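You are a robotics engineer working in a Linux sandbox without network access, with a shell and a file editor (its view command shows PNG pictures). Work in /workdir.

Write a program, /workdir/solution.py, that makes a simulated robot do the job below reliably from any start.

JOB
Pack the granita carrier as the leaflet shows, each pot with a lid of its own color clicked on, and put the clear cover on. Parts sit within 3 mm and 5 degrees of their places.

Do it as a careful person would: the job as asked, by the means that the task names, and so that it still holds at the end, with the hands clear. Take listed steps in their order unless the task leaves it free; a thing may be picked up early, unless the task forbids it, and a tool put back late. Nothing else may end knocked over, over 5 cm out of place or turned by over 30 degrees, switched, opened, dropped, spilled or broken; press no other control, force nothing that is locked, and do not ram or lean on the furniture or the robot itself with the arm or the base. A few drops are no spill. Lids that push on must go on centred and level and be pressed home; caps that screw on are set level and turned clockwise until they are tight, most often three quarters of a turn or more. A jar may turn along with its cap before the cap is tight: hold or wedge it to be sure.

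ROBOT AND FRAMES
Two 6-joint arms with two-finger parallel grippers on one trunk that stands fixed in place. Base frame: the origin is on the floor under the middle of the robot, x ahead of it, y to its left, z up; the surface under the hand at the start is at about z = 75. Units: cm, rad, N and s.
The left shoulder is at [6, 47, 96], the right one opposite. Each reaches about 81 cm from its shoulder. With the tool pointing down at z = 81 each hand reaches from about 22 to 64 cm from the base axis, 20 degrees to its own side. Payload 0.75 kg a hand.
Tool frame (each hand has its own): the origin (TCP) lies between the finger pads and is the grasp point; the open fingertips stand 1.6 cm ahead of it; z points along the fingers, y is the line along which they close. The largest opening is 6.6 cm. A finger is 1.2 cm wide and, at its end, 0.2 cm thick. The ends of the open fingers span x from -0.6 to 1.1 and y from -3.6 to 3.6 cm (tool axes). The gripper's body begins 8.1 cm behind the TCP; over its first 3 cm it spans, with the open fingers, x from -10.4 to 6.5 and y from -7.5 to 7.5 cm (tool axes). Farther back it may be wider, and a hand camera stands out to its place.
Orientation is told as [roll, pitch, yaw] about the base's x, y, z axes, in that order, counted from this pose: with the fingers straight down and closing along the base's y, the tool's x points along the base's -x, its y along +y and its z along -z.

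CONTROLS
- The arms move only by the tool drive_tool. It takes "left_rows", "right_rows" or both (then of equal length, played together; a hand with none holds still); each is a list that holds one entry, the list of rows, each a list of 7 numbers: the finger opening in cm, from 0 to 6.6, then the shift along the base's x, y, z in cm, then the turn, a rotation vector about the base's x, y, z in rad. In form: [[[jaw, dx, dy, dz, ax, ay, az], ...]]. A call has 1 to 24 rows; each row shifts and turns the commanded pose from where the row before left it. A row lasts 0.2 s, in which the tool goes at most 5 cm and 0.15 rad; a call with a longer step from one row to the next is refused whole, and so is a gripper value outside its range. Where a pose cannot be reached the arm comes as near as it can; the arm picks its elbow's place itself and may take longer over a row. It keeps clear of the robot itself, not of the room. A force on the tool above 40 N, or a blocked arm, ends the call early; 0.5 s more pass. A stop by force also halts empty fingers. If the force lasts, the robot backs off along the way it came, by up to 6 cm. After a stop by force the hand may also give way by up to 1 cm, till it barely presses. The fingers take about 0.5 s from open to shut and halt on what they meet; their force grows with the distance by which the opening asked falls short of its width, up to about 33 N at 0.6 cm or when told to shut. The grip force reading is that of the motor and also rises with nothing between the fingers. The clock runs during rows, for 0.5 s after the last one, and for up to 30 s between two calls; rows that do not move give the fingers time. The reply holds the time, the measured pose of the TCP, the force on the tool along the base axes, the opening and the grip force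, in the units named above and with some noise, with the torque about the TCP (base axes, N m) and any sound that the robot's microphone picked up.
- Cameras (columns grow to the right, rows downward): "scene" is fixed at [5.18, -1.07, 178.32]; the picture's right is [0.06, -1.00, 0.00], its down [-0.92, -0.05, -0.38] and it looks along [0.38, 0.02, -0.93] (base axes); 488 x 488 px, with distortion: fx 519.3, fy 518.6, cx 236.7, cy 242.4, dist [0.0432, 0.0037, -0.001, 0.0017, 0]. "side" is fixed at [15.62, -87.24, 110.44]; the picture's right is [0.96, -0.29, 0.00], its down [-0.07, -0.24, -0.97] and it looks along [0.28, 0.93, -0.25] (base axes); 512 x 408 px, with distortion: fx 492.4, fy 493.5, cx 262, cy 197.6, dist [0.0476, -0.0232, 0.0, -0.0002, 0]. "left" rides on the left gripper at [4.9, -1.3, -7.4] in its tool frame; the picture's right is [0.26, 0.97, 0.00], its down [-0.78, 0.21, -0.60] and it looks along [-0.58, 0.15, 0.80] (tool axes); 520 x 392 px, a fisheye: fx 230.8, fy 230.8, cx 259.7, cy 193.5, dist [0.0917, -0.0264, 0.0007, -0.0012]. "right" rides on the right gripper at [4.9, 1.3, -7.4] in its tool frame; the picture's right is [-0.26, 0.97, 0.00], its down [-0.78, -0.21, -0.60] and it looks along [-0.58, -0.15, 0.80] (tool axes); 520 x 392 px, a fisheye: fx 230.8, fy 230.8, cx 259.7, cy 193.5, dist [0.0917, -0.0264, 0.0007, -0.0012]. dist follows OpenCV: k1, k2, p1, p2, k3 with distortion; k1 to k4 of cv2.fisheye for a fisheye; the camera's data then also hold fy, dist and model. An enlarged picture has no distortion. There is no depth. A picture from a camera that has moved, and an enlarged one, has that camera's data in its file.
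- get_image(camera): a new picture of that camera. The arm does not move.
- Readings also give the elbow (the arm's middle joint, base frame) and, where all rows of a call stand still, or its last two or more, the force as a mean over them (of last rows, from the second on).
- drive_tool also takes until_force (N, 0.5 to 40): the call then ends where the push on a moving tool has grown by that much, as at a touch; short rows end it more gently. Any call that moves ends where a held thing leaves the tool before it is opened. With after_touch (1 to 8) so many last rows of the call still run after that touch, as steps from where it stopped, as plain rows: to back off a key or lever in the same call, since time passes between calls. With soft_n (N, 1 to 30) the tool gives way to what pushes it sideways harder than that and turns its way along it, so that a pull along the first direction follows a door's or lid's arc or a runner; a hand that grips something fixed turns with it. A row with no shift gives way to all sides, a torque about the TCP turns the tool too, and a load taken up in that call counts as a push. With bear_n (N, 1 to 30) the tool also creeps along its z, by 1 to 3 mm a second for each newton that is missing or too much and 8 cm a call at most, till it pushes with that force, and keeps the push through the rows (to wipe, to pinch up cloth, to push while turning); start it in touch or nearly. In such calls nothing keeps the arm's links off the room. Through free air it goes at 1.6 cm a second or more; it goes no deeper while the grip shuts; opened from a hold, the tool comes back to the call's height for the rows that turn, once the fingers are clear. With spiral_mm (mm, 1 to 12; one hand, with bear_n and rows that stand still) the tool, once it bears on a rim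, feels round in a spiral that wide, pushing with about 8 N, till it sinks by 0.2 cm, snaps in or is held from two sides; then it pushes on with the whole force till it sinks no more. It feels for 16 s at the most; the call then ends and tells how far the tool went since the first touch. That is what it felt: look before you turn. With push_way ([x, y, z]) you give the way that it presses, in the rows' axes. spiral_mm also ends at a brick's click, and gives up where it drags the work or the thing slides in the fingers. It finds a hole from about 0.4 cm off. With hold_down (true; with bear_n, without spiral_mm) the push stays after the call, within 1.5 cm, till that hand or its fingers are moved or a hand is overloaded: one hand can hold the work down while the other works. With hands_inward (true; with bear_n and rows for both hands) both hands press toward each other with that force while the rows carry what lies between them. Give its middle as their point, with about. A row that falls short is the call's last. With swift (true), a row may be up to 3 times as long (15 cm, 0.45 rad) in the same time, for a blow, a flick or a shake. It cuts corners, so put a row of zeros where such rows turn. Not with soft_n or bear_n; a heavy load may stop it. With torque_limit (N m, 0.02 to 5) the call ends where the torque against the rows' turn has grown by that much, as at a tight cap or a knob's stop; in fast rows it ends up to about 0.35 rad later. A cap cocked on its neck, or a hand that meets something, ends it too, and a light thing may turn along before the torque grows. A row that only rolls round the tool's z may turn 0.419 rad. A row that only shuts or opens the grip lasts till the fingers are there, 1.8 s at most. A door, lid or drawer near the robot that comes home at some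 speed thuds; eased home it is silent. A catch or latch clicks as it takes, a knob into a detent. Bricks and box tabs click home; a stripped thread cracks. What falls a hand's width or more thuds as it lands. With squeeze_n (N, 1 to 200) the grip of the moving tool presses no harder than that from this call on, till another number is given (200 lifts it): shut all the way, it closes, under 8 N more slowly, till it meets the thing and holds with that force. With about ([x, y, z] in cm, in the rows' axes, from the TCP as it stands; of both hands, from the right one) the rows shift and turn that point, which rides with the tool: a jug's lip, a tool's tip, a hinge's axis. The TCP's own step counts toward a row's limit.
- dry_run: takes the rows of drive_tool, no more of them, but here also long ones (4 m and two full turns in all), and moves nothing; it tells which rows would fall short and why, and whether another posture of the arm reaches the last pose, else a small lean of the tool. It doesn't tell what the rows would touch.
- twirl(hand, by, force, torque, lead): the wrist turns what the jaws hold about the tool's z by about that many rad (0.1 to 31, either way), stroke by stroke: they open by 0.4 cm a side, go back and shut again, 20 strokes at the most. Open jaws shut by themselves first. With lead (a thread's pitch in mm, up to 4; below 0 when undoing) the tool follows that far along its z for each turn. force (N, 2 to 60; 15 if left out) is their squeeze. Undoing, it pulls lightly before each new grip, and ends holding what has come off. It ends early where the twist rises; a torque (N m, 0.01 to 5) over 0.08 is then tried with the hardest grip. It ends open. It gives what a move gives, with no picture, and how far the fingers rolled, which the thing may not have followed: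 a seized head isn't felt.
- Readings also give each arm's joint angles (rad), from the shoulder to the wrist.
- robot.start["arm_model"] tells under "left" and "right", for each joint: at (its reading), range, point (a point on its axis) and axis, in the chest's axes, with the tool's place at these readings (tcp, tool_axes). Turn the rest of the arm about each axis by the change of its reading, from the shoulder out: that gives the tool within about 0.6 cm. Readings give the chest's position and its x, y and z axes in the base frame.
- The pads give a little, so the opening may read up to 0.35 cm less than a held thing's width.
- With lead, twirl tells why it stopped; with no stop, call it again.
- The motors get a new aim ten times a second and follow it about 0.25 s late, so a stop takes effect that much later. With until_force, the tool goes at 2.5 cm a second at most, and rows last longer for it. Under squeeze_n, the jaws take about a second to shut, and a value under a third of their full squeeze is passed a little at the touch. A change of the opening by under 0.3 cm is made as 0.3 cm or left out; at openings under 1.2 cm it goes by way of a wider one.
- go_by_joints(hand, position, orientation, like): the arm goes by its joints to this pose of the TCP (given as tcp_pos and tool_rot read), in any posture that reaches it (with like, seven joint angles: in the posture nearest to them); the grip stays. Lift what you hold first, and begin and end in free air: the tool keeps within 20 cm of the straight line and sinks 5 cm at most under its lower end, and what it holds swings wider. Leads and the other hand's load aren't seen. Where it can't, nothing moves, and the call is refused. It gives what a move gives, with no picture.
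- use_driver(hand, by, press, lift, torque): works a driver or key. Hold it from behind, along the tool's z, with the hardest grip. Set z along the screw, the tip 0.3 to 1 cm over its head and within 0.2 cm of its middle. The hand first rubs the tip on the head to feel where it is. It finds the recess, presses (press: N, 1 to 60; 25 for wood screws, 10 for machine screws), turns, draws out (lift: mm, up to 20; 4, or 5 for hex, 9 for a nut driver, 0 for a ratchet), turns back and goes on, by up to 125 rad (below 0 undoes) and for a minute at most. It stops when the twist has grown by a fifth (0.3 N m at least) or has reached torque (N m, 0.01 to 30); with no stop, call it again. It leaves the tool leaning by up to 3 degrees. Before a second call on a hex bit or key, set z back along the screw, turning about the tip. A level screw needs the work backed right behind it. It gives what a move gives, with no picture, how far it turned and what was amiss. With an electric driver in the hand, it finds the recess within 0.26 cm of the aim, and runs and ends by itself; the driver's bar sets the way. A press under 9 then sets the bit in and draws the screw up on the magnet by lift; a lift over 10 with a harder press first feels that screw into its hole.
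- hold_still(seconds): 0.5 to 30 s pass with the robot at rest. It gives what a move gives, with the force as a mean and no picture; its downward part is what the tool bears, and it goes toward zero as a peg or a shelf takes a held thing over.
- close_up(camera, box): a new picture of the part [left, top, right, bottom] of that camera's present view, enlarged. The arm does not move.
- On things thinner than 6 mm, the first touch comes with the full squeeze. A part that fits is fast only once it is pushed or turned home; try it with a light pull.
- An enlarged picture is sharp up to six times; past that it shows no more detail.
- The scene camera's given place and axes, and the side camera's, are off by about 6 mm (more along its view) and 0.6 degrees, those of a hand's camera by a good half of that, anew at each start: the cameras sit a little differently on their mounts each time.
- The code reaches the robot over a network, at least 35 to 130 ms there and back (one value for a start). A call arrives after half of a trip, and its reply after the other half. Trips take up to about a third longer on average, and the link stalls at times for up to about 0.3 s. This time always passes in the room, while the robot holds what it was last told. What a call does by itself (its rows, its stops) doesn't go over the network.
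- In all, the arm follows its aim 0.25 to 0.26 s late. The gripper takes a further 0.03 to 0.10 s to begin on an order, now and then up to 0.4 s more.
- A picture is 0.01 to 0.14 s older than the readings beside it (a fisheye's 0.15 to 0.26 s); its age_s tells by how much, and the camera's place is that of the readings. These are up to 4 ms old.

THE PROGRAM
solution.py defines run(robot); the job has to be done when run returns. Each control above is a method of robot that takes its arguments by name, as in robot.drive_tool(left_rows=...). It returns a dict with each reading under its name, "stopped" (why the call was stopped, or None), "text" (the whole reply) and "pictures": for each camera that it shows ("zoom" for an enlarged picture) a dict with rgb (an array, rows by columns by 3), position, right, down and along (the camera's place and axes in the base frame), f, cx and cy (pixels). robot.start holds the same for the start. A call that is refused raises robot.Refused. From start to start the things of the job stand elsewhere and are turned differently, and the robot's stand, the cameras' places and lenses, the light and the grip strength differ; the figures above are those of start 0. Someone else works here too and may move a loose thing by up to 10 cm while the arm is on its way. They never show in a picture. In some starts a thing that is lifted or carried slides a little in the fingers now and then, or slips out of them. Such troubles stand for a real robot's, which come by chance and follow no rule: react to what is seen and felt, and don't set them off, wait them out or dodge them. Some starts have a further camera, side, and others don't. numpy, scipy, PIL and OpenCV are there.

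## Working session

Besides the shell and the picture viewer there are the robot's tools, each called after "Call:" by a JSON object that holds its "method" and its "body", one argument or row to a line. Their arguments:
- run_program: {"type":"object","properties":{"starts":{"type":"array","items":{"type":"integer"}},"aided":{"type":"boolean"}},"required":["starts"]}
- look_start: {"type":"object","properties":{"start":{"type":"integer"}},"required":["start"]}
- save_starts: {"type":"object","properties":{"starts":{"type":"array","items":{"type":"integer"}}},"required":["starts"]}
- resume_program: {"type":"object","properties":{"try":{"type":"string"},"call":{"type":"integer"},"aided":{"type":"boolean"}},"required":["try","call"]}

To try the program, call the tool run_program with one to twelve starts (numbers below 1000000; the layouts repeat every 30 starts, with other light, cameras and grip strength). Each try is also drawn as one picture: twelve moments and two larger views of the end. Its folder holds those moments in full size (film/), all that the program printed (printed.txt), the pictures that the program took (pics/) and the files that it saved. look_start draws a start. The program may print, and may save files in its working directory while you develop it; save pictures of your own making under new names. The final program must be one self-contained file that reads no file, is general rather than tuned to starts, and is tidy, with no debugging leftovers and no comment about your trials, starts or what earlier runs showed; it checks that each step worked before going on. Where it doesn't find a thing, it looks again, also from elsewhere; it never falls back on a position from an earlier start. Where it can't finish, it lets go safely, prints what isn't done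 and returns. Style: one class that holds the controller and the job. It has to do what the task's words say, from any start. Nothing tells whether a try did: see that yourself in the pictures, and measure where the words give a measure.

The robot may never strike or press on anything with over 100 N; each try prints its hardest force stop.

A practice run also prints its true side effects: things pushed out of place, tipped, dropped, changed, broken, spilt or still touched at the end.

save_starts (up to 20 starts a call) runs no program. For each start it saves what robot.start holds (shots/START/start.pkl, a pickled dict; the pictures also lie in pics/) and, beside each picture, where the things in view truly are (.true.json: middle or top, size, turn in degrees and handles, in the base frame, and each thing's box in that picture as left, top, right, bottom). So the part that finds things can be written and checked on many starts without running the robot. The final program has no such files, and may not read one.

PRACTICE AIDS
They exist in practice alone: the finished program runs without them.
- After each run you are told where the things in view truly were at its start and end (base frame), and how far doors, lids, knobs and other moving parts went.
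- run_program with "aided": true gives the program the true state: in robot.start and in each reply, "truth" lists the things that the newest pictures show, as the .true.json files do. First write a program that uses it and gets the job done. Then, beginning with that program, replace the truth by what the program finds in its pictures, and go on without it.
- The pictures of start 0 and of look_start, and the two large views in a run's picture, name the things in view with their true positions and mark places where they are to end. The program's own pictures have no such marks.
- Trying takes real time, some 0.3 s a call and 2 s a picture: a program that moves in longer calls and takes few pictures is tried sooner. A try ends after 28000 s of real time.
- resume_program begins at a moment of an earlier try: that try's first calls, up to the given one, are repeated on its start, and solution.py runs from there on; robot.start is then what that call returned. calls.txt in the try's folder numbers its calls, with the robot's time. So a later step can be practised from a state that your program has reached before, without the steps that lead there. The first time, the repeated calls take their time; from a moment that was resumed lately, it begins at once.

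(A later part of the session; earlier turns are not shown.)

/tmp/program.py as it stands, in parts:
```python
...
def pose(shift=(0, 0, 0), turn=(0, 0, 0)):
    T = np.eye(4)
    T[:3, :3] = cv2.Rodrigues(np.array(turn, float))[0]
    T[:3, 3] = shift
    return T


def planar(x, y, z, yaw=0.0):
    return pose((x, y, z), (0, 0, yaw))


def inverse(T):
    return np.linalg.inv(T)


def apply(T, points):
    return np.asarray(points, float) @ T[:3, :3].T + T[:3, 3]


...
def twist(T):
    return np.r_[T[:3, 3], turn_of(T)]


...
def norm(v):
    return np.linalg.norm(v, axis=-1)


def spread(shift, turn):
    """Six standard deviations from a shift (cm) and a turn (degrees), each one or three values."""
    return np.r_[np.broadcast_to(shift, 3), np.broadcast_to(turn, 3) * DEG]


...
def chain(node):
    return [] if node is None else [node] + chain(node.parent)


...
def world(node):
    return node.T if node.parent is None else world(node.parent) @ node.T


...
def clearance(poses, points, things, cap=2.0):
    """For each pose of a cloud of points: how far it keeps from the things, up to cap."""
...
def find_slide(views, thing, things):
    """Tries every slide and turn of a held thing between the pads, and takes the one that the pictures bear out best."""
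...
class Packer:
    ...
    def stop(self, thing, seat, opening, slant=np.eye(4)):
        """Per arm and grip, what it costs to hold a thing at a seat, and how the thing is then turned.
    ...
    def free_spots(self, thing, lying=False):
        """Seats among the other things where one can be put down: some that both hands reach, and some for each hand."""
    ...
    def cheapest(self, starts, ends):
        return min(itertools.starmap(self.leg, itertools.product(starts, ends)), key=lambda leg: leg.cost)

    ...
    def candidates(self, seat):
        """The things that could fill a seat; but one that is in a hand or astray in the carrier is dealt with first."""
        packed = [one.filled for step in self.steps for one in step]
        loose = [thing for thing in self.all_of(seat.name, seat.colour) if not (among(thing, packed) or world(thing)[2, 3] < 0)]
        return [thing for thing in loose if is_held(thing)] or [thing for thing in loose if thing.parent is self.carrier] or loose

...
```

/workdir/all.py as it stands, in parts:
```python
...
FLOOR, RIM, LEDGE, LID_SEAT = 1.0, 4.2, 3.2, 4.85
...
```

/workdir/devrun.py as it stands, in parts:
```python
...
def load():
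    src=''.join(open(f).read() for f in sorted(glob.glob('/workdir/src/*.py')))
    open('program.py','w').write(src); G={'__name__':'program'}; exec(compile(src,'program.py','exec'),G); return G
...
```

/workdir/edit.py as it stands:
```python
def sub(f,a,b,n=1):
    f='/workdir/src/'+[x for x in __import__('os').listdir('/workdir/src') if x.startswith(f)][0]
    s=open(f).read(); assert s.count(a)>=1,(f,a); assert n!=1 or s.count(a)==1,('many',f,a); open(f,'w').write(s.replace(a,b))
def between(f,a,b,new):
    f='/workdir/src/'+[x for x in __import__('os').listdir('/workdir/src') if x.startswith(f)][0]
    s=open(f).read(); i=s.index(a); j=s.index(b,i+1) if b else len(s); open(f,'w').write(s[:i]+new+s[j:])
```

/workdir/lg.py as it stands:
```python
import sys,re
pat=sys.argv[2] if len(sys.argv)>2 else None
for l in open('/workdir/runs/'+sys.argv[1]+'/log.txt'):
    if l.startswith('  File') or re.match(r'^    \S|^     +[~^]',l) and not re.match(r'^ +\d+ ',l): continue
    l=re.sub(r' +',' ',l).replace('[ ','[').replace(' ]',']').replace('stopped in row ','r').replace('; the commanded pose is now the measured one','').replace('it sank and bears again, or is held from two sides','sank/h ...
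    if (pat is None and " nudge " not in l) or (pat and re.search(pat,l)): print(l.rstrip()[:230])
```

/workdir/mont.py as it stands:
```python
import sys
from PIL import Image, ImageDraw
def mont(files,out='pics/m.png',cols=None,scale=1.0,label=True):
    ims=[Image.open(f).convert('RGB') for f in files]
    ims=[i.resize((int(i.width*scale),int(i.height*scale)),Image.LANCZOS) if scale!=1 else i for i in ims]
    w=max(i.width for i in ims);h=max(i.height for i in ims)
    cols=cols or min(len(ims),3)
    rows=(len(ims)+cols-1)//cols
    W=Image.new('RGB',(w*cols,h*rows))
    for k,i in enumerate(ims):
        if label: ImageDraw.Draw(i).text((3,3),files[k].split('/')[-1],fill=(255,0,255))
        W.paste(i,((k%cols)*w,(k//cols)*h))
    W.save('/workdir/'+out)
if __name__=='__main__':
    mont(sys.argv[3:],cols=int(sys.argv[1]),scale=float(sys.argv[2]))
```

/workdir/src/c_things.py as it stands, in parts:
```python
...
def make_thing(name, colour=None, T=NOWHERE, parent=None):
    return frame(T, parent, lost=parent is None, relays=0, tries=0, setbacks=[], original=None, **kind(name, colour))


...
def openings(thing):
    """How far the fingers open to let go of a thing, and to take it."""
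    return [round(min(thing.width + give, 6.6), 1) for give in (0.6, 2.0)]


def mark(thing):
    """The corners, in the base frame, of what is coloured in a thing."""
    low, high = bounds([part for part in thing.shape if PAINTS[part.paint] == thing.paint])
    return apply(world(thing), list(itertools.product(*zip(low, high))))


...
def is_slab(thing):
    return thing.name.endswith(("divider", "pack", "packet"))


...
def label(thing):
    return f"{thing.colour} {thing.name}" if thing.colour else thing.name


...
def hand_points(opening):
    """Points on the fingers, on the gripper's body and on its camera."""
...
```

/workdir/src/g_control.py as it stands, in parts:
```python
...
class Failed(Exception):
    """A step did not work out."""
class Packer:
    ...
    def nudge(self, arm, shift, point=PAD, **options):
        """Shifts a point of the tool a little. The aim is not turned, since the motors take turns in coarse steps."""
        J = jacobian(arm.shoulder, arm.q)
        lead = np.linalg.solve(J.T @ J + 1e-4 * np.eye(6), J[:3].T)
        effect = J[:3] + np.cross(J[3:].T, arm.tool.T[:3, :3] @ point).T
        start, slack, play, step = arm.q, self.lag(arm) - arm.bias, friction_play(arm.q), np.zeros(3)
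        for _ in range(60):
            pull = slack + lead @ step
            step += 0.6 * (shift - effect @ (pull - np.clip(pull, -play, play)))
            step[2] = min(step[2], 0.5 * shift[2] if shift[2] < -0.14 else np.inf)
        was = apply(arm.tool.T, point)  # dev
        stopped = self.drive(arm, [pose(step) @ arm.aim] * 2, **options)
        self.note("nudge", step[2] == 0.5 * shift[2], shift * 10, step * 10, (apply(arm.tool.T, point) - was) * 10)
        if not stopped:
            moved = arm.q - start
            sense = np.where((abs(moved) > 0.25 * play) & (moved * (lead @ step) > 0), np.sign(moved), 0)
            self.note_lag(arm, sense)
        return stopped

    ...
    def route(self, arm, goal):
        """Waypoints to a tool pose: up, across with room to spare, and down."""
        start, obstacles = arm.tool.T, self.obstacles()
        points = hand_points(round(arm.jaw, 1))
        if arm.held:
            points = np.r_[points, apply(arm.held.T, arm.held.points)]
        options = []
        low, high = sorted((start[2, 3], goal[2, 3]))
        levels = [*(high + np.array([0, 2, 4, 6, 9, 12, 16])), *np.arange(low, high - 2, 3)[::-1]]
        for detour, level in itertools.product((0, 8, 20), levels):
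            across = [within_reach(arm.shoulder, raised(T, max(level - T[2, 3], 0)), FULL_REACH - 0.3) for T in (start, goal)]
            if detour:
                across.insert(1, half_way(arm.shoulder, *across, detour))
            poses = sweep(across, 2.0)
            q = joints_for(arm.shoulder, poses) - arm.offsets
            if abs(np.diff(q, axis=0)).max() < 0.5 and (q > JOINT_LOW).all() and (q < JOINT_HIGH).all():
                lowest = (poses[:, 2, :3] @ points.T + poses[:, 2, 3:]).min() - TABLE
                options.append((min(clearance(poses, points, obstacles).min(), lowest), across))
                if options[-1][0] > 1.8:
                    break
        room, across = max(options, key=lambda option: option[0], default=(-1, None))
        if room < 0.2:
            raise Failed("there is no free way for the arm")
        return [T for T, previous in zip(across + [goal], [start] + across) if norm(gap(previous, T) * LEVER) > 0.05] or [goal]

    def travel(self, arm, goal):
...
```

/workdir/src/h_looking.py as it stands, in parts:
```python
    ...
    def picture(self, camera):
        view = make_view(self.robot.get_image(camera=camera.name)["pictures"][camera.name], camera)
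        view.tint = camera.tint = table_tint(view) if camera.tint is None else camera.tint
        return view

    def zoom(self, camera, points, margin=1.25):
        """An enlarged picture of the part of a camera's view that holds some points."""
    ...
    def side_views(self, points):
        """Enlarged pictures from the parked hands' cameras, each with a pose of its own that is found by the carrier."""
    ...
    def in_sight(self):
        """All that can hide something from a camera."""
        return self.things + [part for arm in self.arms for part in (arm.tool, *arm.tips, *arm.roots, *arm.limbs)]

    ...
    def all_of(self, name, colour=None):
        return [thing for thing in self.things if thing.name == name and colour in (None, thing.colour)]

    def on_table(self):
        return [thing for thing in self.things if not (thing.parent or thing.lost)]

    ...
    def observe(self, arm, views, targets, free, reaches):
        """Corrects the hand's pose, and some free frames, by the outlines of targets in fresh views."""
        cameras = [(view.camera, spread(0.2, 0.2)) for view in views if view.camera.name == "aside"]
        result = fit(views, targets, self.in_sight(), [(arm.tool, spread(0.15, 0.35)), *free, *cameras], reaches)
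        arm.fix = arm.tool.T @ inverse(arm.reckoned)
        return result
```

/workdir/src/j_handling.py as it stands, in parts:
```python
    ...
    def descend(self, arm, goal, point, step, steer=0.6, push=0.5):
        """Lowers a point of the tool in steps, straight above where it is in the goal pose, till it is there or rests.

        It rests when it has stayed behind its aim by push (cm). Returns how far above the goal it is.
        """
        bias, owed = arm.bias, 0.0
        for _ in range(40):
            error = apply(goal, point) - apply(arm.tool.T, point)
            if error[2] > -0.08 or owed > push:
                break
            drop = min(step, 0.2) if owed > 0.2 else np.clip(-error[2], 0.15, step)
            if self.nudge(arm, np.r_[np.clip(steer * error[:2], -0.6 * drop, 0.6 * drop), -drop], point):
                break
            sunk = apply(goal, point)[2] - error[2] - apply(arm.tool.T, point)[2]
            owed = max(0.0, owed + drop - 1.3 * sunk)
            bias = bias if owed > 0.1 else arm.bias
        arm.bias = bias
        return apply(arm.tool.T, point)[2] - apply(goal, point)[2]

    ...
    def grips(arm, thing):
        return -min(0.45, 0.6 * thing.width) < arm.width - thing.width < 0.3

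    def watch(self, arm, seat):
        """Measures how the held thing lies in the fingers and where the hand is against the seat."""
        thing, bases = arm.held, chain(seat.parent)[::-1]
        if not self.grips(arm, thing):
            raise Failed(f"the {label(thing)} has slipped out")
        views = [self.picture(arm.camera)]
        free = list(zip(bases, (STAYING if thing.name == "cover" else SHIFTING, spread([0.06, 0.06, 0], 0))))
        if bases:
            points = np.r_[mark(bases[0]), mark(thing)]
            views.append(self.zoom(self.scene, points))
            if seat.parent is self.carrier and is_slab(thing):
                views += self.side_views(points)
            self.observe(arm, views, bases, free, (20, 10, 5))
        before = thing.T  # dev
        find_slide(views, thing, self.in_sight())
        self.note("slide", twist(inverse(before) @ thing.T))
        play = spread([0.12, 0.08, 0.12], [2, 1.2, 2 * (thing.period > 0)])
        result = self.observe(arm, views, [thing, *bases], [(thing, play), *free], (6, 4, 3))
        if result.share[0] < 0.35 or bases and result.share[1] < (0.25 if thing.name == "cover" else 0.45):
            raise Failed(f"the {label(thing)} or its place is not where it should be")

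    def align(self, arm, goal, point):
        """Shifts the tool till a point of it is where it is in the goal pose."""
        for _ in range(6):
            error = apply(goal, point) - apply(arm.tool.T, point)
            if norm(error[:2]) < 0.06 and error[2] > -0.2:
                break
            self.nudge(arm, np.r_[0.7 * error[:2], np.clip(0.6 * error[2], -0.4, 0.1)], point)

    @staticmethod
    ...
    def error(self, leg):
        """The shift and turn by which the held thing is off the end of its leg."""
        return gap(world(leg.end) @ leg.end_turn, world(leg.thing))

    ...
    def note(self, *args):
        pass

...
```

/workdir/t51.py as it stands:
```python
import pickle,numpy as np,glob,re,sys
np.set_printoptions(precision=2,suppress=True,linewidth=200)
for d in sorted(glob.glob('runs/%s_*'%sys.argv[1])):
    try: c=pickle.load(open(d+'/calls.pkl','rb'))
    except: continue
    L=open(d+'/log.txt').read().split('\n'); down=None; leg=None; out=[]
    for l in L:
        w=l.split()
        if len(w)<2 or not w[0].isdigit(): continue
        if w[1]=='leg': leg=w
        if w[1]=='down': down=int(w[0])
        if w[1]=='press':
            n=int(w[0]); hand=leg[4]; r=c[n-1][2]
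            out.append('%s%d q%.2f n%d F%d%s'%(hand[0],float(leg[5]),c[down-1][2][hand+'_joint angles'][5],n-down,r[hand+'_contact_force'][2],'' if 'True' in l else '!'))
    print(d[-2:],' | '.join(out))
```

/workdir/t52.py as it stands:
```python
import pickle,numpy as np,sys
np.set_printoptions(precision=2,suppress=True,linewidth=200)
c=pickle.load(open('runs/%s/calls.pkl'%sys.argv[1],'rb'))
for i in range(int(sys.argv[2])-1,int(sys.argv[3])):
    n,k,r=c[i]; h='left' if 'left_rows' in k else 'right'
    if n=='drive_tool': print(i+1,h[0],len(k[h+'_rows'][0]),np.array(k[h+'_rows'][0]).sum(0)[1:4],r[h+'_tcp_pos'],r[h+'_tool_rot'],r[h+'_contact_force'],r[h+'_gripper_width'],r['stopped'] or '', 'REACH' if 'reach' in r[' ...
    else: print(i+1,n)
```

View /workdir/pics/m.png

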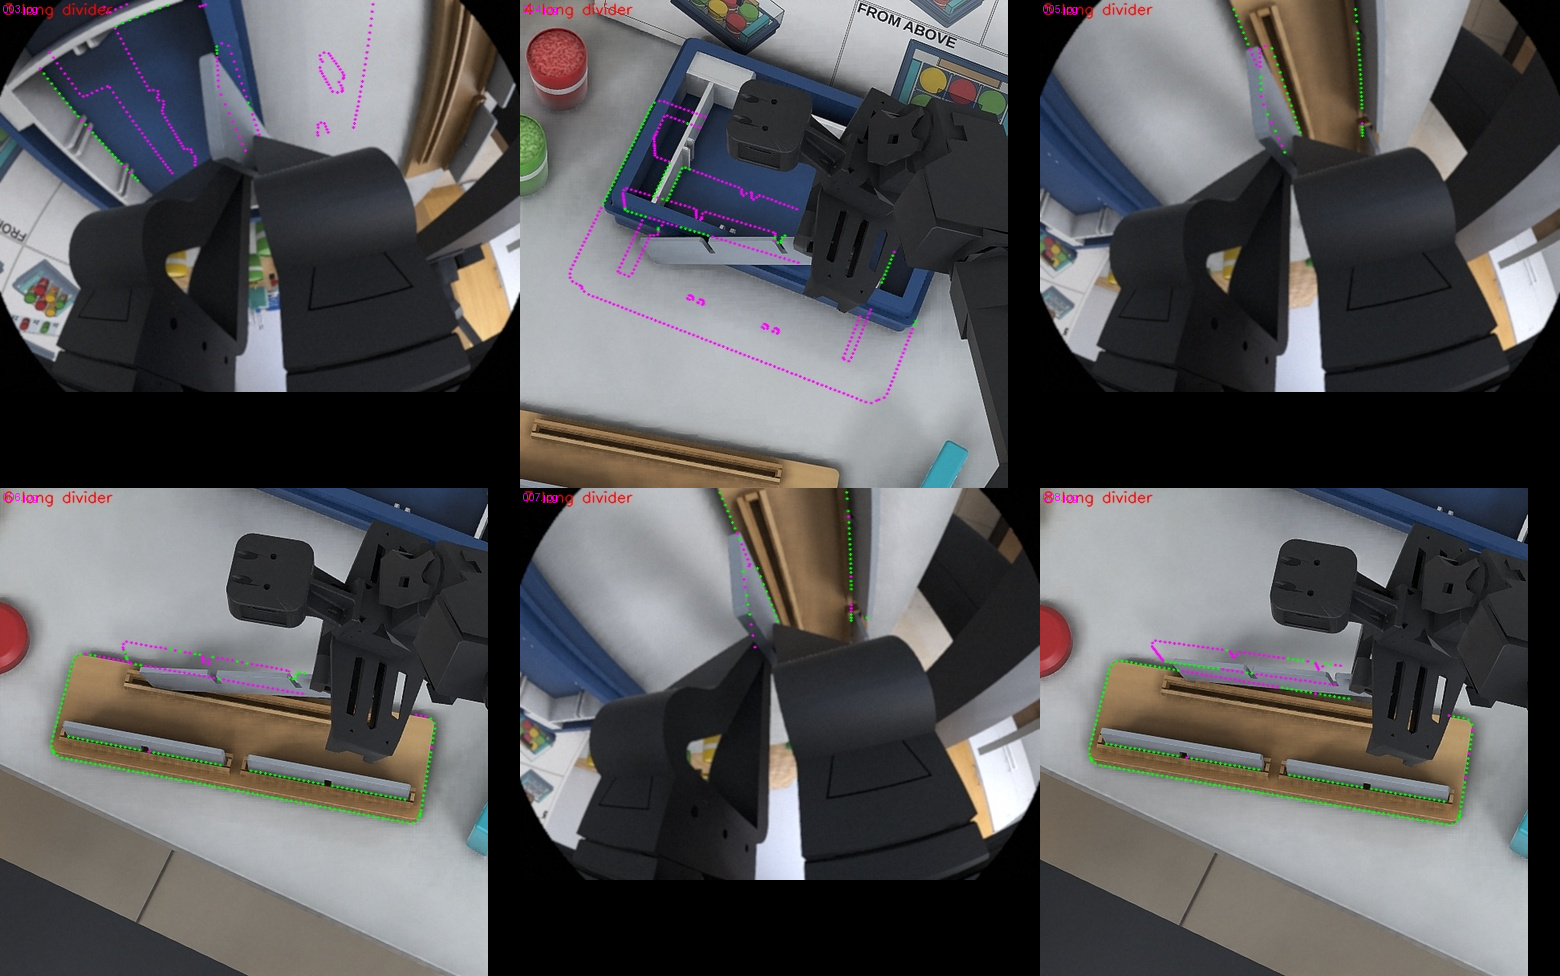

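```bash
cd /workdir && python3 t52.py 039_start85 70 78; python3 t52.py 039_start79 117 122; python3 - <<'E'
import pickle,numpy as np
np.set_printoptions(precision=1,suppress=True,linewidth=200)
c=pickle.load(open('/workdir/runs/039_start85/calls.pkl','rb'))
for i in (75,76):
    print(np.cumsum(np.array(c[i][1]['right_rows'][0])[:,1:4],0).T)
E
grep nudge runs/039_start85/log.txt | head
```

```text
70 get_image
71 r 2 [ 0.61  0.26 -0.38] [36.56, -11.77, 80.48] [-0.009, -0.325, 1.89] [-10.2, -7.9, 2.0] 2.36  
72 r 2 [-0.13  0.25 -0.67] [36.59, -11.72, 79.86] [-0.002, -0.323, 1.887] [-8.2, -8.2, 5.1] 2.36  
73 r 2 [-0.21 -0.57 -1.03] [36.57, -11.73, 79.11] [-0.018, -0.328, 1.899] [3.3, 1.9, 4.3] 2.36  
74 r 2 [-0.26  0.14 -0.52] [36.56, -11.74, 78.57] [-0.018, -0.328, 1.894] [3.5, 1.6, 4.4] 2.36  
75 r 6 [0. 0. 0.] [36.51, -11.67, 78.55] [-0.021, -0.333, 1.897] [2.8, 1.8, 6.8] 0.28  
76 r 6 [0.78 0.27 5.01] [36.49, -11.85, 81.93] [-0.023, -0.328, 1.895] [-0.3, 0.1, -9.2] 0.28  
77 r 8 [16.9  -1.01  0.51] [52.37, -11.31, 83.36] [-0.012, -0.318, 1.749] [-23.2, -11.8, 1.3] 0.32  
78 get_image
117 r 2 [-0.15  0.32 -0.7 ] [30.91, 0.03, 79.32] [0.01, -0.319, 1.622] [-7.0, -10.1, 3.7] 2.42  
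118 r 2 [ 0.38 -0.01 -0.26] [31.11, 0.25, 79.13] [0.009, -0.321, 1.626] [-5.9, -8.2, 4.1] 2.42  
119 r 6 [0. 0. 0.] [31.11, 0.32, 79.14] [0.008, -0.325, 1.628] [-4.6, -7.9, 4.5] 0.27  
120 r 6 [0.28 0.24 5.04] [31.31, 0.44, 82.59] [0.007, -0.326, 1.63] [-0.2, 0.6, -8.0] 0.27  
121 r 16 [19.54 -6.73  0.55] [48.36, -3.11, 84.54] [-0.072, -0.372, 0.263] [-18.5, -14.0, 2.5] 0.31  
122 get_image
[[0.6 0.7 0.7 0.8 0.8 0.8]
 [0.5 0.5 0.4 0.3 0.3 0.3]
 [2.2 2.9 3.6 4.3 5.  5. ]]
[[ 0.   2.6  5.5  8.3 11.2 14.  16.9 16.9]
 [-0.1 -0.4 -0.5 -0.6 -0.7 -0.9 -1.  -1. ]
 [ 1.6  0.4  0.4  0.4  0.4  0.5  0.5  0.5]]
  71 nudge False [ 1.71  1.16 -7.  ] [ 6.07  2.57 -3.79] [ 2.22  1.79 -5.8 ]
  72 nudge False [-0.06 -0.28 -7.  ] [-1.35  2.51 -6.73] [ 0.33  0.42 -6.23]
  73 nudge False [-0.33 -0.61 -7.  ] [ -2.13  -5.72 -10.26] [ 0.4  -0.36 -7.61]
  74 nudge False [-0.65 -0.32 -5.23] [-2.63  1.39 -5.23] [ 0.08 -0.25 -5.47]
```

```bash
cd /workdir && python3 lg.py 039_start73 | awk '($1>=55 && $1<=175)' | grep -v "side \|slide\|show\|seek.*\(pot\|lid\)" | cut -c1-190;  python3 lg.py 039_start73 | awk '($1>=632 && $1<=720)' | grep -v "side \|show" | cut -c1-190
```

```text
 55 sighting 0.90
 57 sighting 0.91
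 59 sighting 0.91
 61 sighting 0.94
 63 sighting 0.94
 66 FAILED the carrier has moved
 66 PACK step 0 call 66 t 442
 76 seek carrier False 0.86 [47.24 -8.47] -94.20
 77 seek rack False 0.73 [36.26 -3.07] -89.68
 78 seek leaflet False 0.95 [68. 2.37] -94.13
 79 seek freezer pack False 0.74 [59.39 -25.04] 175.11
 80 seek freezer pack False 0.87 [35.61 -26.38] 61.68
 81 seek cover False 0.93 [54.91 -37.54] 2.98
 82 seek spoon packet False 0.74 [33.18 -41.13] 99.01
 99 sighting 0.96
 101 sighting 0.97
 103 sighting 0.90
 105 sighting 0.85
 107 sighting 0.93
 109 sighting 0.97
 111 sighting 0.97
 115 sighting 0.97
 117 sighting 0.99
 119 sighting 0.90
 121 sighting 0.94
 123 sighting 0.91
 125 sighting 0.93
 127 sighting 0.93
 131 PACK step 0 call 131 t 823
 131 leg long divider right 15.00 4.56 [46.73 -7.68 76.]
 133 obs [1] share [0.86 0.99] n [119 84] fix [-0.01 0.01 1.5 0.13 -0.05 0.] rack [0.11 0.17 -0. -0. -0. -0.2] long [0.14 0.15 0. 0.68 -0. 0.1] w 2.44
 135 obs [2] share [0.96 0.99] n [89 107] fix [0.01 -0.03 2.85 -0.29 -0.09 -0.] rack [-0.49 -0.14 -0. -0. 0. 0.36] long [-0.54 -0.03 0. -0.28 -0. -0.17] w 2.44
 141 gripped [-0.18 -0. -0.45] 1.24
 141 FAILED the fingers did not close on the long divider
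 146 seek carrier False 0.95 [47.84 -7.76] -94.06
 146 PACK step 0 call 146 t 869
 146 leg long divider right 0.00 5.07 [46.74 -7.68 76.]
 148 obs [3] share [0.96 0.89] n [136 103] fix [-0.01 0.03 1.93 -0.11 0.12 0.] rack [0.49 0.2 -0. 0. 0. -0.14] long [1.25 0.07 0. 0.26 -0. 0.15] w 2.44
 150 obs [4] share [0.96 0.93] n [139 63] fix [-0.01 -0.08 3.43 -0.3 0.02 -0.] rack [-1.23 0.16 0. 0. 0. 0.06] long [1.02 -0.09 -0. 0.03 -0. -0.01] w 2.44
 155 gripped [-0.01 -0.15 -0.19] 0.28
 160 obs [5, 6, 7] share [0.97 0.94] n [176 875] fix [0.35 0.35 -0.06 -0.07 0.1 -0.11] long [0.17 -0.36 -0.33 -0.35 0.61 -0.16] carri [0. 0.04 0. -0. 0. -0.01] w 0.28
 164 obs [8, 9, 10] share [0.95 0.94] n [187 879] fix [0.38 0.29 -0.31 0.09 0.1 -0.04] long [0.23 0.04 0.11 -0.02 0.24 -0.02] carri [0.04 0.08 0. -0. 0. -0.01] w 0.28
 171 aligned [-0.28 0.13 34.35 -0.11 0.4 -0.14]
 633 gripped [-0.01 -0.13 -0.07] 5.28
 637 slide [-0. 0. -0. 0. 0. 0.]
 637 obs [106, 107] share [0.94 0.85 0.93] n [60 230 37] fix [0.55 -1.17 -0.46 -0.09 0.15 0.13] lid [-0.07 -0.33 -0.05 -0.6 0.5 -0.] carri [0.06 -0. -0. -0. -0. 0.03] pot [-0.2 -0.2 -0. 0. -
 640 slide [-0. 0. 0. -0. 0. 0.]
 640 obs [108, 109] share [0.97 0.84 0.92] n [58 227 46] fix [0.82 -1.54 -0.56 -0.06 0.29 0.21] lid [-0.07 -0. -0.02 0.09 -0.02 0.] carri [0.02 0. -0. -0. -0. 0.02] pot [0.05 0.15 -0. -0. -0
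 647 aligned [-0.1 0.69 6.35 0.76 0.18 -0.06]
 651 down [0.55 -1.48 4.79 0.28 -0.38 -0.64] [7.6 -17. 1.2]
 655 slide [-0.75 0. 0. 0. 2.31 0.]
 655 obs [110, 111] share [0.95 0.85 0.94] n [59 227 51] fix [1.46 -1.78 -0.6 0.05 0.39 0.53] lid [0.29 -0.05 0.09 -0.09 0.17 -0.] carri [0.04 0. -0. -0. -0. 0.02] pot [-0.48 -0.32 -0. 0. -0
 658 aligned [0.17 -0.14 10.76 -1.05 -0.54 -0.12]
 660 down [-1.46 0.47 0.26 -0.45 -0.08 0.12] [-6.5 16.8 6.]
 672 STOP r2 (left hand): the force on the tool passed its limit at 40 N (the readings are from after the stop)
 672 press [-5.39 -9.85 3.21] [2.7 -4.6 -3.7] False
 677 slide [2.25 0. -0.75 0. 0. -0.]
 677 obs [112, 113] share [0.58 0.84 0.64] n [31 217 36] fix [4.26 2.22 -0.81 -0.22 0.87 0.82] lid [-2.01 -0.28 0.17 -3.99 -0.91 0.01] carri [0.04 -0.03 -0. 0. -0. 0.04] pot [1.12 -0.8 -0. 0
 682 aligned [-0.04 0.2 9.37 -0.88 -0.91 -0.44]
 685 down [0.06 0.13 0.11 -0.71 -0.79 -0.31] [0.1 -2.5 1.1]
 700 SOUND heard: snap
 701 STOP r2 (left hand): the force on the tool passed its limit at 40 N (the readings are from after the stop)
 701 press [6.96 -4.55 -2.02] [7.9 -9.8 -6.7] True
 711 centred [-0.93 0.3 -1.28]
 713 PACK step 5 call 713 t 1783
 716 REVIEW [0.83 0.9] [6.05 1.27 0.99]
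 716 recentre green lid [6.05 1.27] 9.02
 718 obs [115] share [0.93] n [28] fix [0.05 0.04 0.41 0.01 0.01 -0.] carri [0.73 -0.71 -0. 0. 0. -0.] w 5.92
 720 obs [116] share [0.97] n [29] fix [0.02 0.01 0.45 -0. 0.01 -0.01] carri [0.2 -0.33 -0. 0. 0. 0.] w 5.92
```

```bash
cd /workdir && python3 lg.py 039_start73 "nudge|leg" | awk '($1>=134 && $1<=141)||($1>=620 && $1<=702)' | cut -c1-120; python3 t51.py 039; cat > t53.py <<'E'
import re,glob,sys,numpy as np
np.set_printoptions(precision=2,suppress=True,linewidth=200)
R=[]
for f in glob.glob(f'runs/{sys.argv[1]}_start*/log.txt'):
    for l in open(f):
        if ' nudge ' in l:
            v=[np.array(x.split(),float) for x in re.findall(r'\[([^]]*)\]',l)]; R.append(np.r_['True' in l,v[0],v[1],v[2]])
R=np.array(R); dn=R[:,3]<-1.4; press=np.isclose(R[:,3],-4.5)
for name,m in (('free',dn&(R[:,0]==0)&~press),('bound',dn&(R[:,0]==1)&~press),('level',~dn)):
    e=R[m,7:10]-R[m,1:4]; print(name,m.sum(),'ez',np.percentile(e[:,2],[1,5,25,50,75,95,99]),'exy',np.percentile(np.hypot(e[:,0],e[:,1]),[50,75,95,99]))
E
python3 t53.py 039
```

```text
 136 nudge True [0.42 2.63 -7.] [0.63 6.79 -3.5] [-0.02 1.77 -8.54]
 137 nudge False [0.43 1.22 -7.] [1.06 2.14 -6.77] [-0.09 1.6 -5.53]
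 138 nudge False [0.5 -0.06 -7.] [-0.01 -5.38 -10.77] [0.77 0.09 -7.82]
 139 nudge False [-0.12 -0.13 -3.72] [-2.13 1.3 -3.72] [-0.5 0.21 -2.8]
 140 nudge True [0.28 -0.3 -1.5] [4.94 0.88 -0.75] [0.22 -1.52 -5.51]
 624 leg green lid left 52.50 20.48 [49.31 -13.84 80.85]
 629 nudge False [-1.68 -1.33 -7.] [-5.59 0.24 -9.64] [-1.63 -1.29 -6.98]
 630 nudge False [-0.37 -0.3 -7.] [3.17 -1.76 -4.28] [-0.59 -2.02 -6.86]
 631 nudge False [0.1 1.32 -7.] [2.09 3.42 -7.07] [-0.09 2.57 -7.21]
 632 nudge False [0.17 -0.74 -3.45] [-0.99 -3.61 -3.1] [0.96 -1.49 -3.8]
 642 nudge False [0.81 0.23 -0.36] [3.03 -0.76 4.52] [-0.55 -1.29 0.59]
 643 nudge False [1.19 1.13 -0.71] [0.52 1.75 0.72] [1.16 0.4 0.99]
 644 nudge False [0.38 0.84 -1.31] [0.5 0.65 -0.04] [1.33 0.94 -0.2]
 645 nudge False [-0.55 0.18 -1.18] [-3.81 -1.88 -2.23] [0.6 0.29 -0.62]
 646 nudge False [-0.97 -0.02 -0.81] [-0.62 -0.3 4.81] [-2.99 2.63 -7.07]
 647 nudge False [1.12 -1.86 1.] [1.2 -2. -7.31] [1.5 -1.98 3.07]
 648 nudge False [0.06 -0.41 -1.6] [0.1 -0.41 -1.57] [0.26 -1.56 -0.39]
 649 nudge True [-0.1 0.52 -1.6] [2.74 3.75 -0.8] [-0.14 -0.71 -0.74]
 650 nudge True [-0.01 0.95 -1.6] [0.11 0.71 -0.8] [0.04 -0.01 0.01]
 651 nudge True [-0.04 0.95 -1.6] [0.11 0.72 -0.8] [0.49 0.11 -0.44]
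 657 nudge False [0.14 0.8 -4.] [-1.3 3.2 -9.57] [0.55 0.27 -2.69]
 658 nudge False [-0.24 0.61 -2.98] [-0.32 0.75 -3.89] [-0.17 0.73 -3.21]
 659 nudge False [-0.1 0.09 -1.6] [-3.24 -1.83 -1.8] [0.11 1.54 -2.76]
 660 nudge True [-0.17 -0.84 -1.6] [1.38 -2.94 -0.8] [-1.74 -0.93 -7.73]
 661 nudge False [1.46 -0.47 -4.5] [4.62 1.1 -4.01] [1.82 -1.27 -0.35]
 662 nudge False [-0.36 0.8 -4.5] [-1.71 3.43 -10.09] [1.08 -0.9 -0.38]
 663 nudge False [-1.45 1.7 -4.5] [-4.71 -0.97 -2.65] [0.04 -0.08 -0.25]
 664 nudge True [-1.49 1.78 -4.5] [-1.2 1.3 -2.25] [-0.87 1.17 0.28]
 665 nudge False [-0.63 0.62 -4.5] [-2.56 3.83 -23.1] [0.59 -0.82 0.18]
 666 nudge False [-1.22 1.44 -4.5] [-1.5 1.9 -7.19] [0.34 -0.67 0.83]
 667 nudge True [-1.56 2.1 -4.5] [-1.24 1.57 -2.25] [-0.21 -0.12 0.67]
 668 nudge True [-1.35 2.23 -4.5] [-1.04 1.7 -2.25] [-7.16 -4.34 -0.68]
 669 nudge False [2.5 2.5 -4.5] [5.8 5.11 -6.27] [-0.45 -1.37 1.29]
 670 nudge False [2.5 2.5 -4.5] [2.5 2.5 -4.5] [-0.45 -0.61 0.45]
 671 nudge False [2.5 2.5 -4.5] [2.5 2.5 -4.5] [0.02 -0.85 0.83]
 672 nudge True [2.5 2.5 -4.5] [4.37 -0.76 -2.25] [1.28 -0.47 0.08]
 679 nudge False [0.17 0.16 -4.] [0.64 0.47 -4.] [0.29 0.05 -5.26]
 680 nudge False [-0.03 0.12 -2.73] [-0.03 0.12 -2.73] [0.22 -0.22 -2.25]
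 681 nudge False [-0.19 0.28 -1.38] [-5. 0.79 -7.23] [-1.08 -0.81 0.08]
 682 nudge False [0.57 0.84 -1.43] [3.48 2.63 -1.46] [0.78 1.4 -2.01]
 683 nudge True [0.02 -0.12 -1.6] [1.57 -2.64 -0.8] [-0.87 1.05 -5.49]
 684 nudge False [0.55 -0.75 -1.6] [0.54 -0.76 -1.6] [1.49 -2.22 -0.88]
 685 nudge False [-0.35 0.58 -1.6] [-1.47 2.53 -3.57] [-0.51 1.11 -2.88]
 686 nudge False [-0.06 -0.13 -4.5] [-1.62 -3.57 -3.14] [0.58 -0.68 -0.46]
 687 nudge False [-0.64 0.55 -4.5] [-2.16 3.13 -10.13] [0.23 -0.7 -0.69]
 688 nudge False [-0.87 1.25 -4.5] [2.08 3.17 -4.64] [0.01 0.15 -0.39]
 689 nudge False [-0.88 1.09 -4.5] [-0.47 1.36 -4.36] [0.02 0.05 -0.17]
 690 nudge False [-0.9 1.04 -4.5] [-0.34 1.39 -4.31] [0.16 -0.08 -0.11]
 691 nudge False [-1.06 1.12 -4.5] [-4.55 -1.19 -4.5] [-0.1 0.33 -0.08]
 692 nudge False [-0.96 0.8 -4.5] [-0.96 0.79 -4.5] [-0.13 0. -0.29]
 693 nudge False [-0.83 0.79 -4.5] [-0.81 0.71 -4.36] [0.19 -0.13 -0.12]
 694 nudge False [-1.02 0.92 -4.5] [-1.02 0.91 -4.5] [0.22 -0.24 -0.09]
 695 nudge False [-1.23 1.16 -4.5] [-1.22 1.13 -4.37] [0.24 -0.28 0.25]
 696 nudge True [-1.47 1.44 -4.5] [-1.19 0.96 -2.25] [-0.47 0.59 -0.1]
 697 nudge True [-1. 0.85 -4.5] [0.42 -2.91 -2.25] [0.07 -0.02 -0.19]
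 698 nudge True [-1.07 0.86 -4.5] [0.29 -2. -2.25] [1.6 -2.05 -0.05]
 699 nudge True [-2.5 2.5 -4.5] [-0.52 -0.5 -2.25] [0.22 -0.37 -0.03]
 700 nudge True [-2.5 2.5 -4.5] [-0.45 -1.58 -2.25] [1.23 -0.57 -0.42]
 701 nudge True [-2.5 2.5 -4.5] [-0.45 -2.56 -2.25] [2.84 -0.7 0.8]
65 r30 q1.15 n6 F24 | r22 q1.05 n7 F28 | r37 q1.11 n7 F23 | r15 q0.82 n6 F26 | r22 q0.84 n7 F22 | l37 q0.62 n10 F20
70 r22 q0.82 n7 F21 | r22 q1.07 n5 F22 | r30 q0.61 n8 F20 | r45 q1.30 n6 F22 | r30 q0.65 n7 F20 | l37 q0.65 n9 F18
73 l52 q0.28 n12 F-3! | l52 q0.19 n16 F-6 | r37 q1.38 n5 F22 | l37 q0.60 n10 F18 | l30 q0.74 n9 F19 | l30 q0.76 n9 F20 | l22 q0.83 n8 F20
77 r22 q0.93 n9 F22 | l37 q0.53 n9 F19 | l37 q0.52 n9 F19 | l30 q0.85 n9 F20 | l30 q0.57 n8 F22 | l22 q0.77 n7 F22
78 r15 q0.99 n8 F21 | l45 q0.43 n11 F19 | l45 q0.53 n11 F16 | l30 q0.76 n11 F20 | l37 q0.69 n8 F19 | l22 q0.82 n9 F23
79 
80 l37 q0.64 n11 F20 | l30 q0.72 n9 F23 | l30 q0.67 n9 F20 | l22 q0.95 n8 F20 | l22 q0.84 n8 F20 | l15 q0.94 n6 F21
81 l45 q0.52 n12 F17 | l37 q0.56 n10 F19 | l37 q0.54 n9 F15 | l22 q0.95 n9 F20 | l30 q0.63 n9 F22 | l22 q0.76 n9 F24
82 l45 q0.50 n10 F21 | l37 q0.55 n9 F20 | l30 q0.75 n9 F18 | l30 q0.59 n9 F20 | l15 q1.16 n10 F24 | l15 q1.00 n8 F22
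83 l45 q0.42 n11 F18 | l37 q0.56 n10 F21 | l37 q0.53 n9 F18 | l30 q0.83 n10 F21 | l30 q0.58 n8 F21 | l22 q0.79 n6 F21
84 r22 q0.80 n8 F22 | r30 q0.68 n8 F20 | l45 q0.50 n11 F16 | l37 q0.67 n10 F20 | l30 q0.73 n10 F21 | l30 q0.65 n7 F22
85 
free 2169 ez [-3.   -1.72 -0.59  0.06  0.77  1.96  2.4 ] exy [0.7  1.1  1.88 2.74]
bound 542 ez [-5.16 -4.08 -2.59 -1.29 -0.01  1.8   2.5 ] exy [0.95 1.4  2.23 3.43]
level 976 ez [-2.9  -1.95 -0.58  0.01  0.58  2.    3.69] exy [0.8  1.23 2.12 3.21]
```

```bash
cd /workdir && python3 - <<'E'
from edit import *
sub('g_','''            step[2] = min(step[2], 0.5 * shift[2] if shift[2] < -0.14 else np.inf)
''','')
sub('g_','''"nudge", step[2] == 0.5 * shift[2], shift''','''"nudge", step[2] > 0.5 * shift[2] and shift[2] < -0.14, shift''')
E
cat > t54.py <<'E'
from off import *
P=load('039_start73',int(sys.argv[1]))
seat=[s for s in P.steps[P.done] if s.filled is None][0]
pots=[p for p in P.all_of('pot') if p.parent is P.carrier]
if seat.parent is P.carrier:
    seat.parent = min(pots, key=lambda pot: norm(pot.T[:2, 3] - seat.T[:2, 3])); seat.T = planar(0, 0, LID_SEAT)
things=P.candidates(seat); print([world(t)[:2,3] for t in things], [(label(t),t.T[:2,3].round(0)) for t in P.on_table()])
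twin=make_thing(seat.name,seat.colour); n,w=openings(twin)
starts=[s for t in things for s in P.starts(t)]; end=P.stop(twin,seat,n); print('end',end.cost)
for s in starts: print('start',s.cost.min(1))
for spot in P.free_spots(twin):
    r=P.stop(twin,spot,w); a=P.cheapest(starts,[r]); b=P.cheapest([r],[end]); print(spot.T[:2,3],a.arm.hand,'%.1f'%a.cost,b.arm.hand,'%.1f'%b.cost, r.cost.min(1))
E
ls runs/039_start73/states | tr '\n' ' '; python3 t54.py 621
```

```text
0000.pkl 0066.pkl 0131.pkl 0146.pkl 0190.pkl 0193.pkl 0237.pkl 0279.pkl 0283.pkl 0326.pkl 0362.pkl 0365.pkl 0410.pkl 0413.pkl 0440.pkl 0468.pkl 0499.pkl 0530.pkl 0558.pkl 0581.pkl 0598.pkl 0621.pkl 0624.pkl 0713.pkl 0733.pkl 0773.pkl 0822.pkl 0872.pkl 0918.pkl 0964.pkl 0967.pkl 1001.pkl 1032.pkl Traceback (most recent call last):
  File "/workdir/t54.py", line 3, in <module>
    seat=[s for s in P.steps[P.done] if s.filled is None][0]
         ~~~~~~~~~~~~~~~~~~~~~~~~~~~~~~~~~~~~~~~~~~~~~~~~^^^
IndexError: list index out of range
```

```bash
cd /workdir && python3 t54.py 624; python3 mont.py 1 1.6 $(ls runs/039_start73/pics/*scene.png | tail -1)
```

```text
[array([29.52, 34.83]), array([44.55, 14.49])] [('carrier', array([48., -8.])), ('rack', array([37., -2.])), ('leaflet', array([69.,  3.])), ('cover', array([ 56., -37.])), ('red lid', array([29., 25.])), ('green lid', array([30., 35.])), ('yellow lid', array([39., 28.])), ('red lid', array([32., 17.])), ('green lid', array([45., 14.])), ('yellow lid', array([39., 38.]))]
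end [[ inf  inf  inf  inf  inf  inf  inf 3.01 3.14]
 [0.74 0.51 0.51 0.79 1.04 0.94 1.12 1.28 1.46]]
start [0.28  inf]
start [0.98  inf]
start [ 0. inf]
start [0.7 inf]
[62.4  0.4] left inf left inf [inf inf]
[52.8 10. ] left 4.5 left 20.9 [ 0. inf]
[ 33.6 -22. ] left inf right 4.9 [inf  0.]
[46.4  8.4] left 4.5 left 21.7 [0.04  inf]
[62.4 -2.8] left inf left inf [inf inf]
[62.4  3.6] left 17.0 left 43.3 [2.54  inf]
[56. 10.] left 4.6 left 20.2 [0.11  inf]
[49.6  8.4] left 4.5 left 26.9 [0.04  inf]
[38.4 16.4] left 4.5 right 26.2 [0.  2.7]
[38.4 19.6] left 4.5 left 22.2 [ 0. inf]
[51.2 19.6] left 4.5 left 20.4 [ 0. inf]
[46.4 22.8] left 4.5 left 20.6 [ 0. inf]
[49.6 22.8] left 4.5 left 20.5 [ 0. inf]
[ 33.6 -25.2] left inf right 4.9 [inf  0.]
[ 36.8 -25.2] left inf right 4.9 [inf  0.]
[ 33.6 -28.4] left inf right 5.0 [ inf 0.01]
```

View /workdir/pics/m.png

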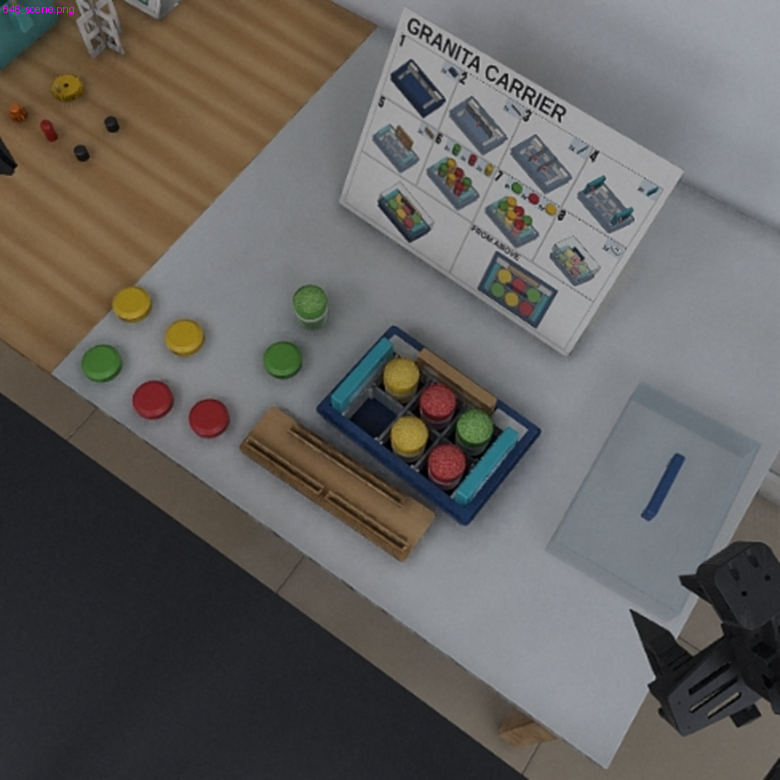

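```bash
cd /workdir && python3 - <<'E'
from edit import *
# routes with more room and a pause at corners
sub('g_','''        """Waypoints to a tool pose: up, across with room to spare, and down."""
        start, obstacles = arm.tool.T, self.obstacles()
        points = hand_points(round(arm.jaw, 1))
        if arm.held:
            points = np.r_[points, apply(arm.held.T, arm.held.points)]
''','''        """Waypoints to a tool pose: up, across with room to spare, and down, with a pause at each corner.

        A load gets more room, since it may tip in the fingers.
        """
        start, obstacles = arm.tool.T, self.obstacles()
        points, ample = hand_points(round(arm.jaw, 1)), 2.5
        if arm.held:
            points, ample = np.r_[points, apply(arm.held.T, arm.held.points)], 3.9
''')
sub('g_','''clearance(poses, points, obstacles).min(), lowest), across))
                if options[-1][0] > 1.8:''','''clearance(poses, points, obstacles, ample).min(), lowest), across))
                if options[-1][0] >= ample:''')
sub('g_','''        return [T for T, previous in zip(across + [goal], [start] + across) if norm(gap(previous, T) * LEVER) > 0.05] or [goal]
''','''        corners = [T for T in across if min(norm(gap(T, end) * LEVER) for end in (start, goal)) > 0.05]
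        return [*np.repeat(corners, 3, axis=0), goal]
''')
# descend: only a lowered aim counts as a push
sub('j_','''            drop = min(step, 0.2) if owed > 0.2 else np.clip(-error[2], 0.15, step)
''','''            drop, aim = min(step, 0.2) if owed > 0.2 else np.clip(-error[2], 0.15, step), arm.aim[2, 3]
''')
sub('j_','''            owed = max(0.0, owed + drop - 1.3 * sunk)''','''            owed = max(0.0, owed + np.clip(aim - arm.aim[2, 3], 0, drop) - 1.3 * sunk)''')
between('j_','    def watch(','    def align(','''    def watch(self, arm, seat):
        """Measures where the hand is against the seat, and how the held thing lies in the fingers."""
        thing, bases = arm.held, chain(seat.parent)[::-1]
        if not self.grips(arm, thing):
            raise Failed(f"the {label(thing)} has slipped out")
        views = [self.picture(arm.camera)]
        free = list(zip(bases, (STAYING if thing.name == "cover" else SHIFTING, spread([0.06, 0.06, 0], 0))))
        if bases:
            points = np.r_[mark(bases[0]), mark(thing)]
            views.append(self.zoom(self.scene, points))
            if seat.parent is self.carrier and is_slab(thing):
                views += self.side_views(points)
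            if self.observe(arm, views, bases, free, (20, 10, 5)).share[0] < (0.25 if thing.name == "cover" else 0.45):
                raise Failed(f"the {label(bases[0])} is not where it was")
        play, outcomes = spread([0.12, 0.08, 0.12], [2, 1.2, 2 * (thing.period > 0)]), []
        tipped = [pose(PAD, (0, turn * DEG, 0)) @ pose(-PAD) @ thing.T for turn in (0, 12, -12, 24, -24)]
        for thing.T in tipped:
            find_slide(views, thing, self.in_sight())
            result = fit(views, [thing], self.in_sight(), [(thing, play)], (6,))
            outcomes.append((result.share[0] * np.sqrt(result.found[0]), thing.T))
            if result.share[0] > 0.6 and len(outcomes) == 1:
                break
        thing.T = max(outcomes, key=lambda outcome: outcome[0])[1]
        self.note("slide", twist(inverse(tipped[0]) @ thing.T), np.array([one[0] for one in outcomes]))
        if self.observe(arm, views, [thing, *bases], [(thing, play), *free], (6, 4, 3)).share[0] < 0.35:
            thing.T = tipped[0]
            raise Failed(f"the {label(thing)} can't be made out in the fingers")

''')
E
python3 - <<'E'
import re,glob,numpy as np
# shares of held things in watch
R={}
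for f in glob.glob('/workdir/runs/03[89]_start*/log.txt'):
    prev=''
    for l in open(f):
        if ' obs ' in l and ' slide ' in prev:
            s=float(re.search(r'share \[ *([\d.]+)',l).group(1)); n=re.search(r'fix \[[^]]*\] (\w+)',l).group(1); R.setdefault(n,[]).append(s)
        prev=l
for k,v in R.items(): print(k,len(v),np.sort(v)[:8],np.median(v))
E
```

```text
long 55 [0.2  0.31 0.32 0.92 0.94 0.94 0.95 0.95] 0.97
short 119 [0.11 0.26 0.27 0.47 0.48 0.5  0.63 0.64] 0.92
freez 98 [0.71 0.78 0.8  0.8  0.83 0.83 0.86 0.87] 0.95
spoon 42 [0.86 0.86 0.86 0.87 0.87 0.88 0.89 0.9 ] 0.935
pot 177 [0.67 0.68 0.74 0.77 0.77 0.79 0.8  0.8 ] 0.91
lid 262 [0.58 0.67 0.72 0.73 0.73 0.77 0.77 0.77] 0.92
cover 40 [0.62 0.75 0.75 0.77 0.78 0.79 0.84 0.84] 0.935
```

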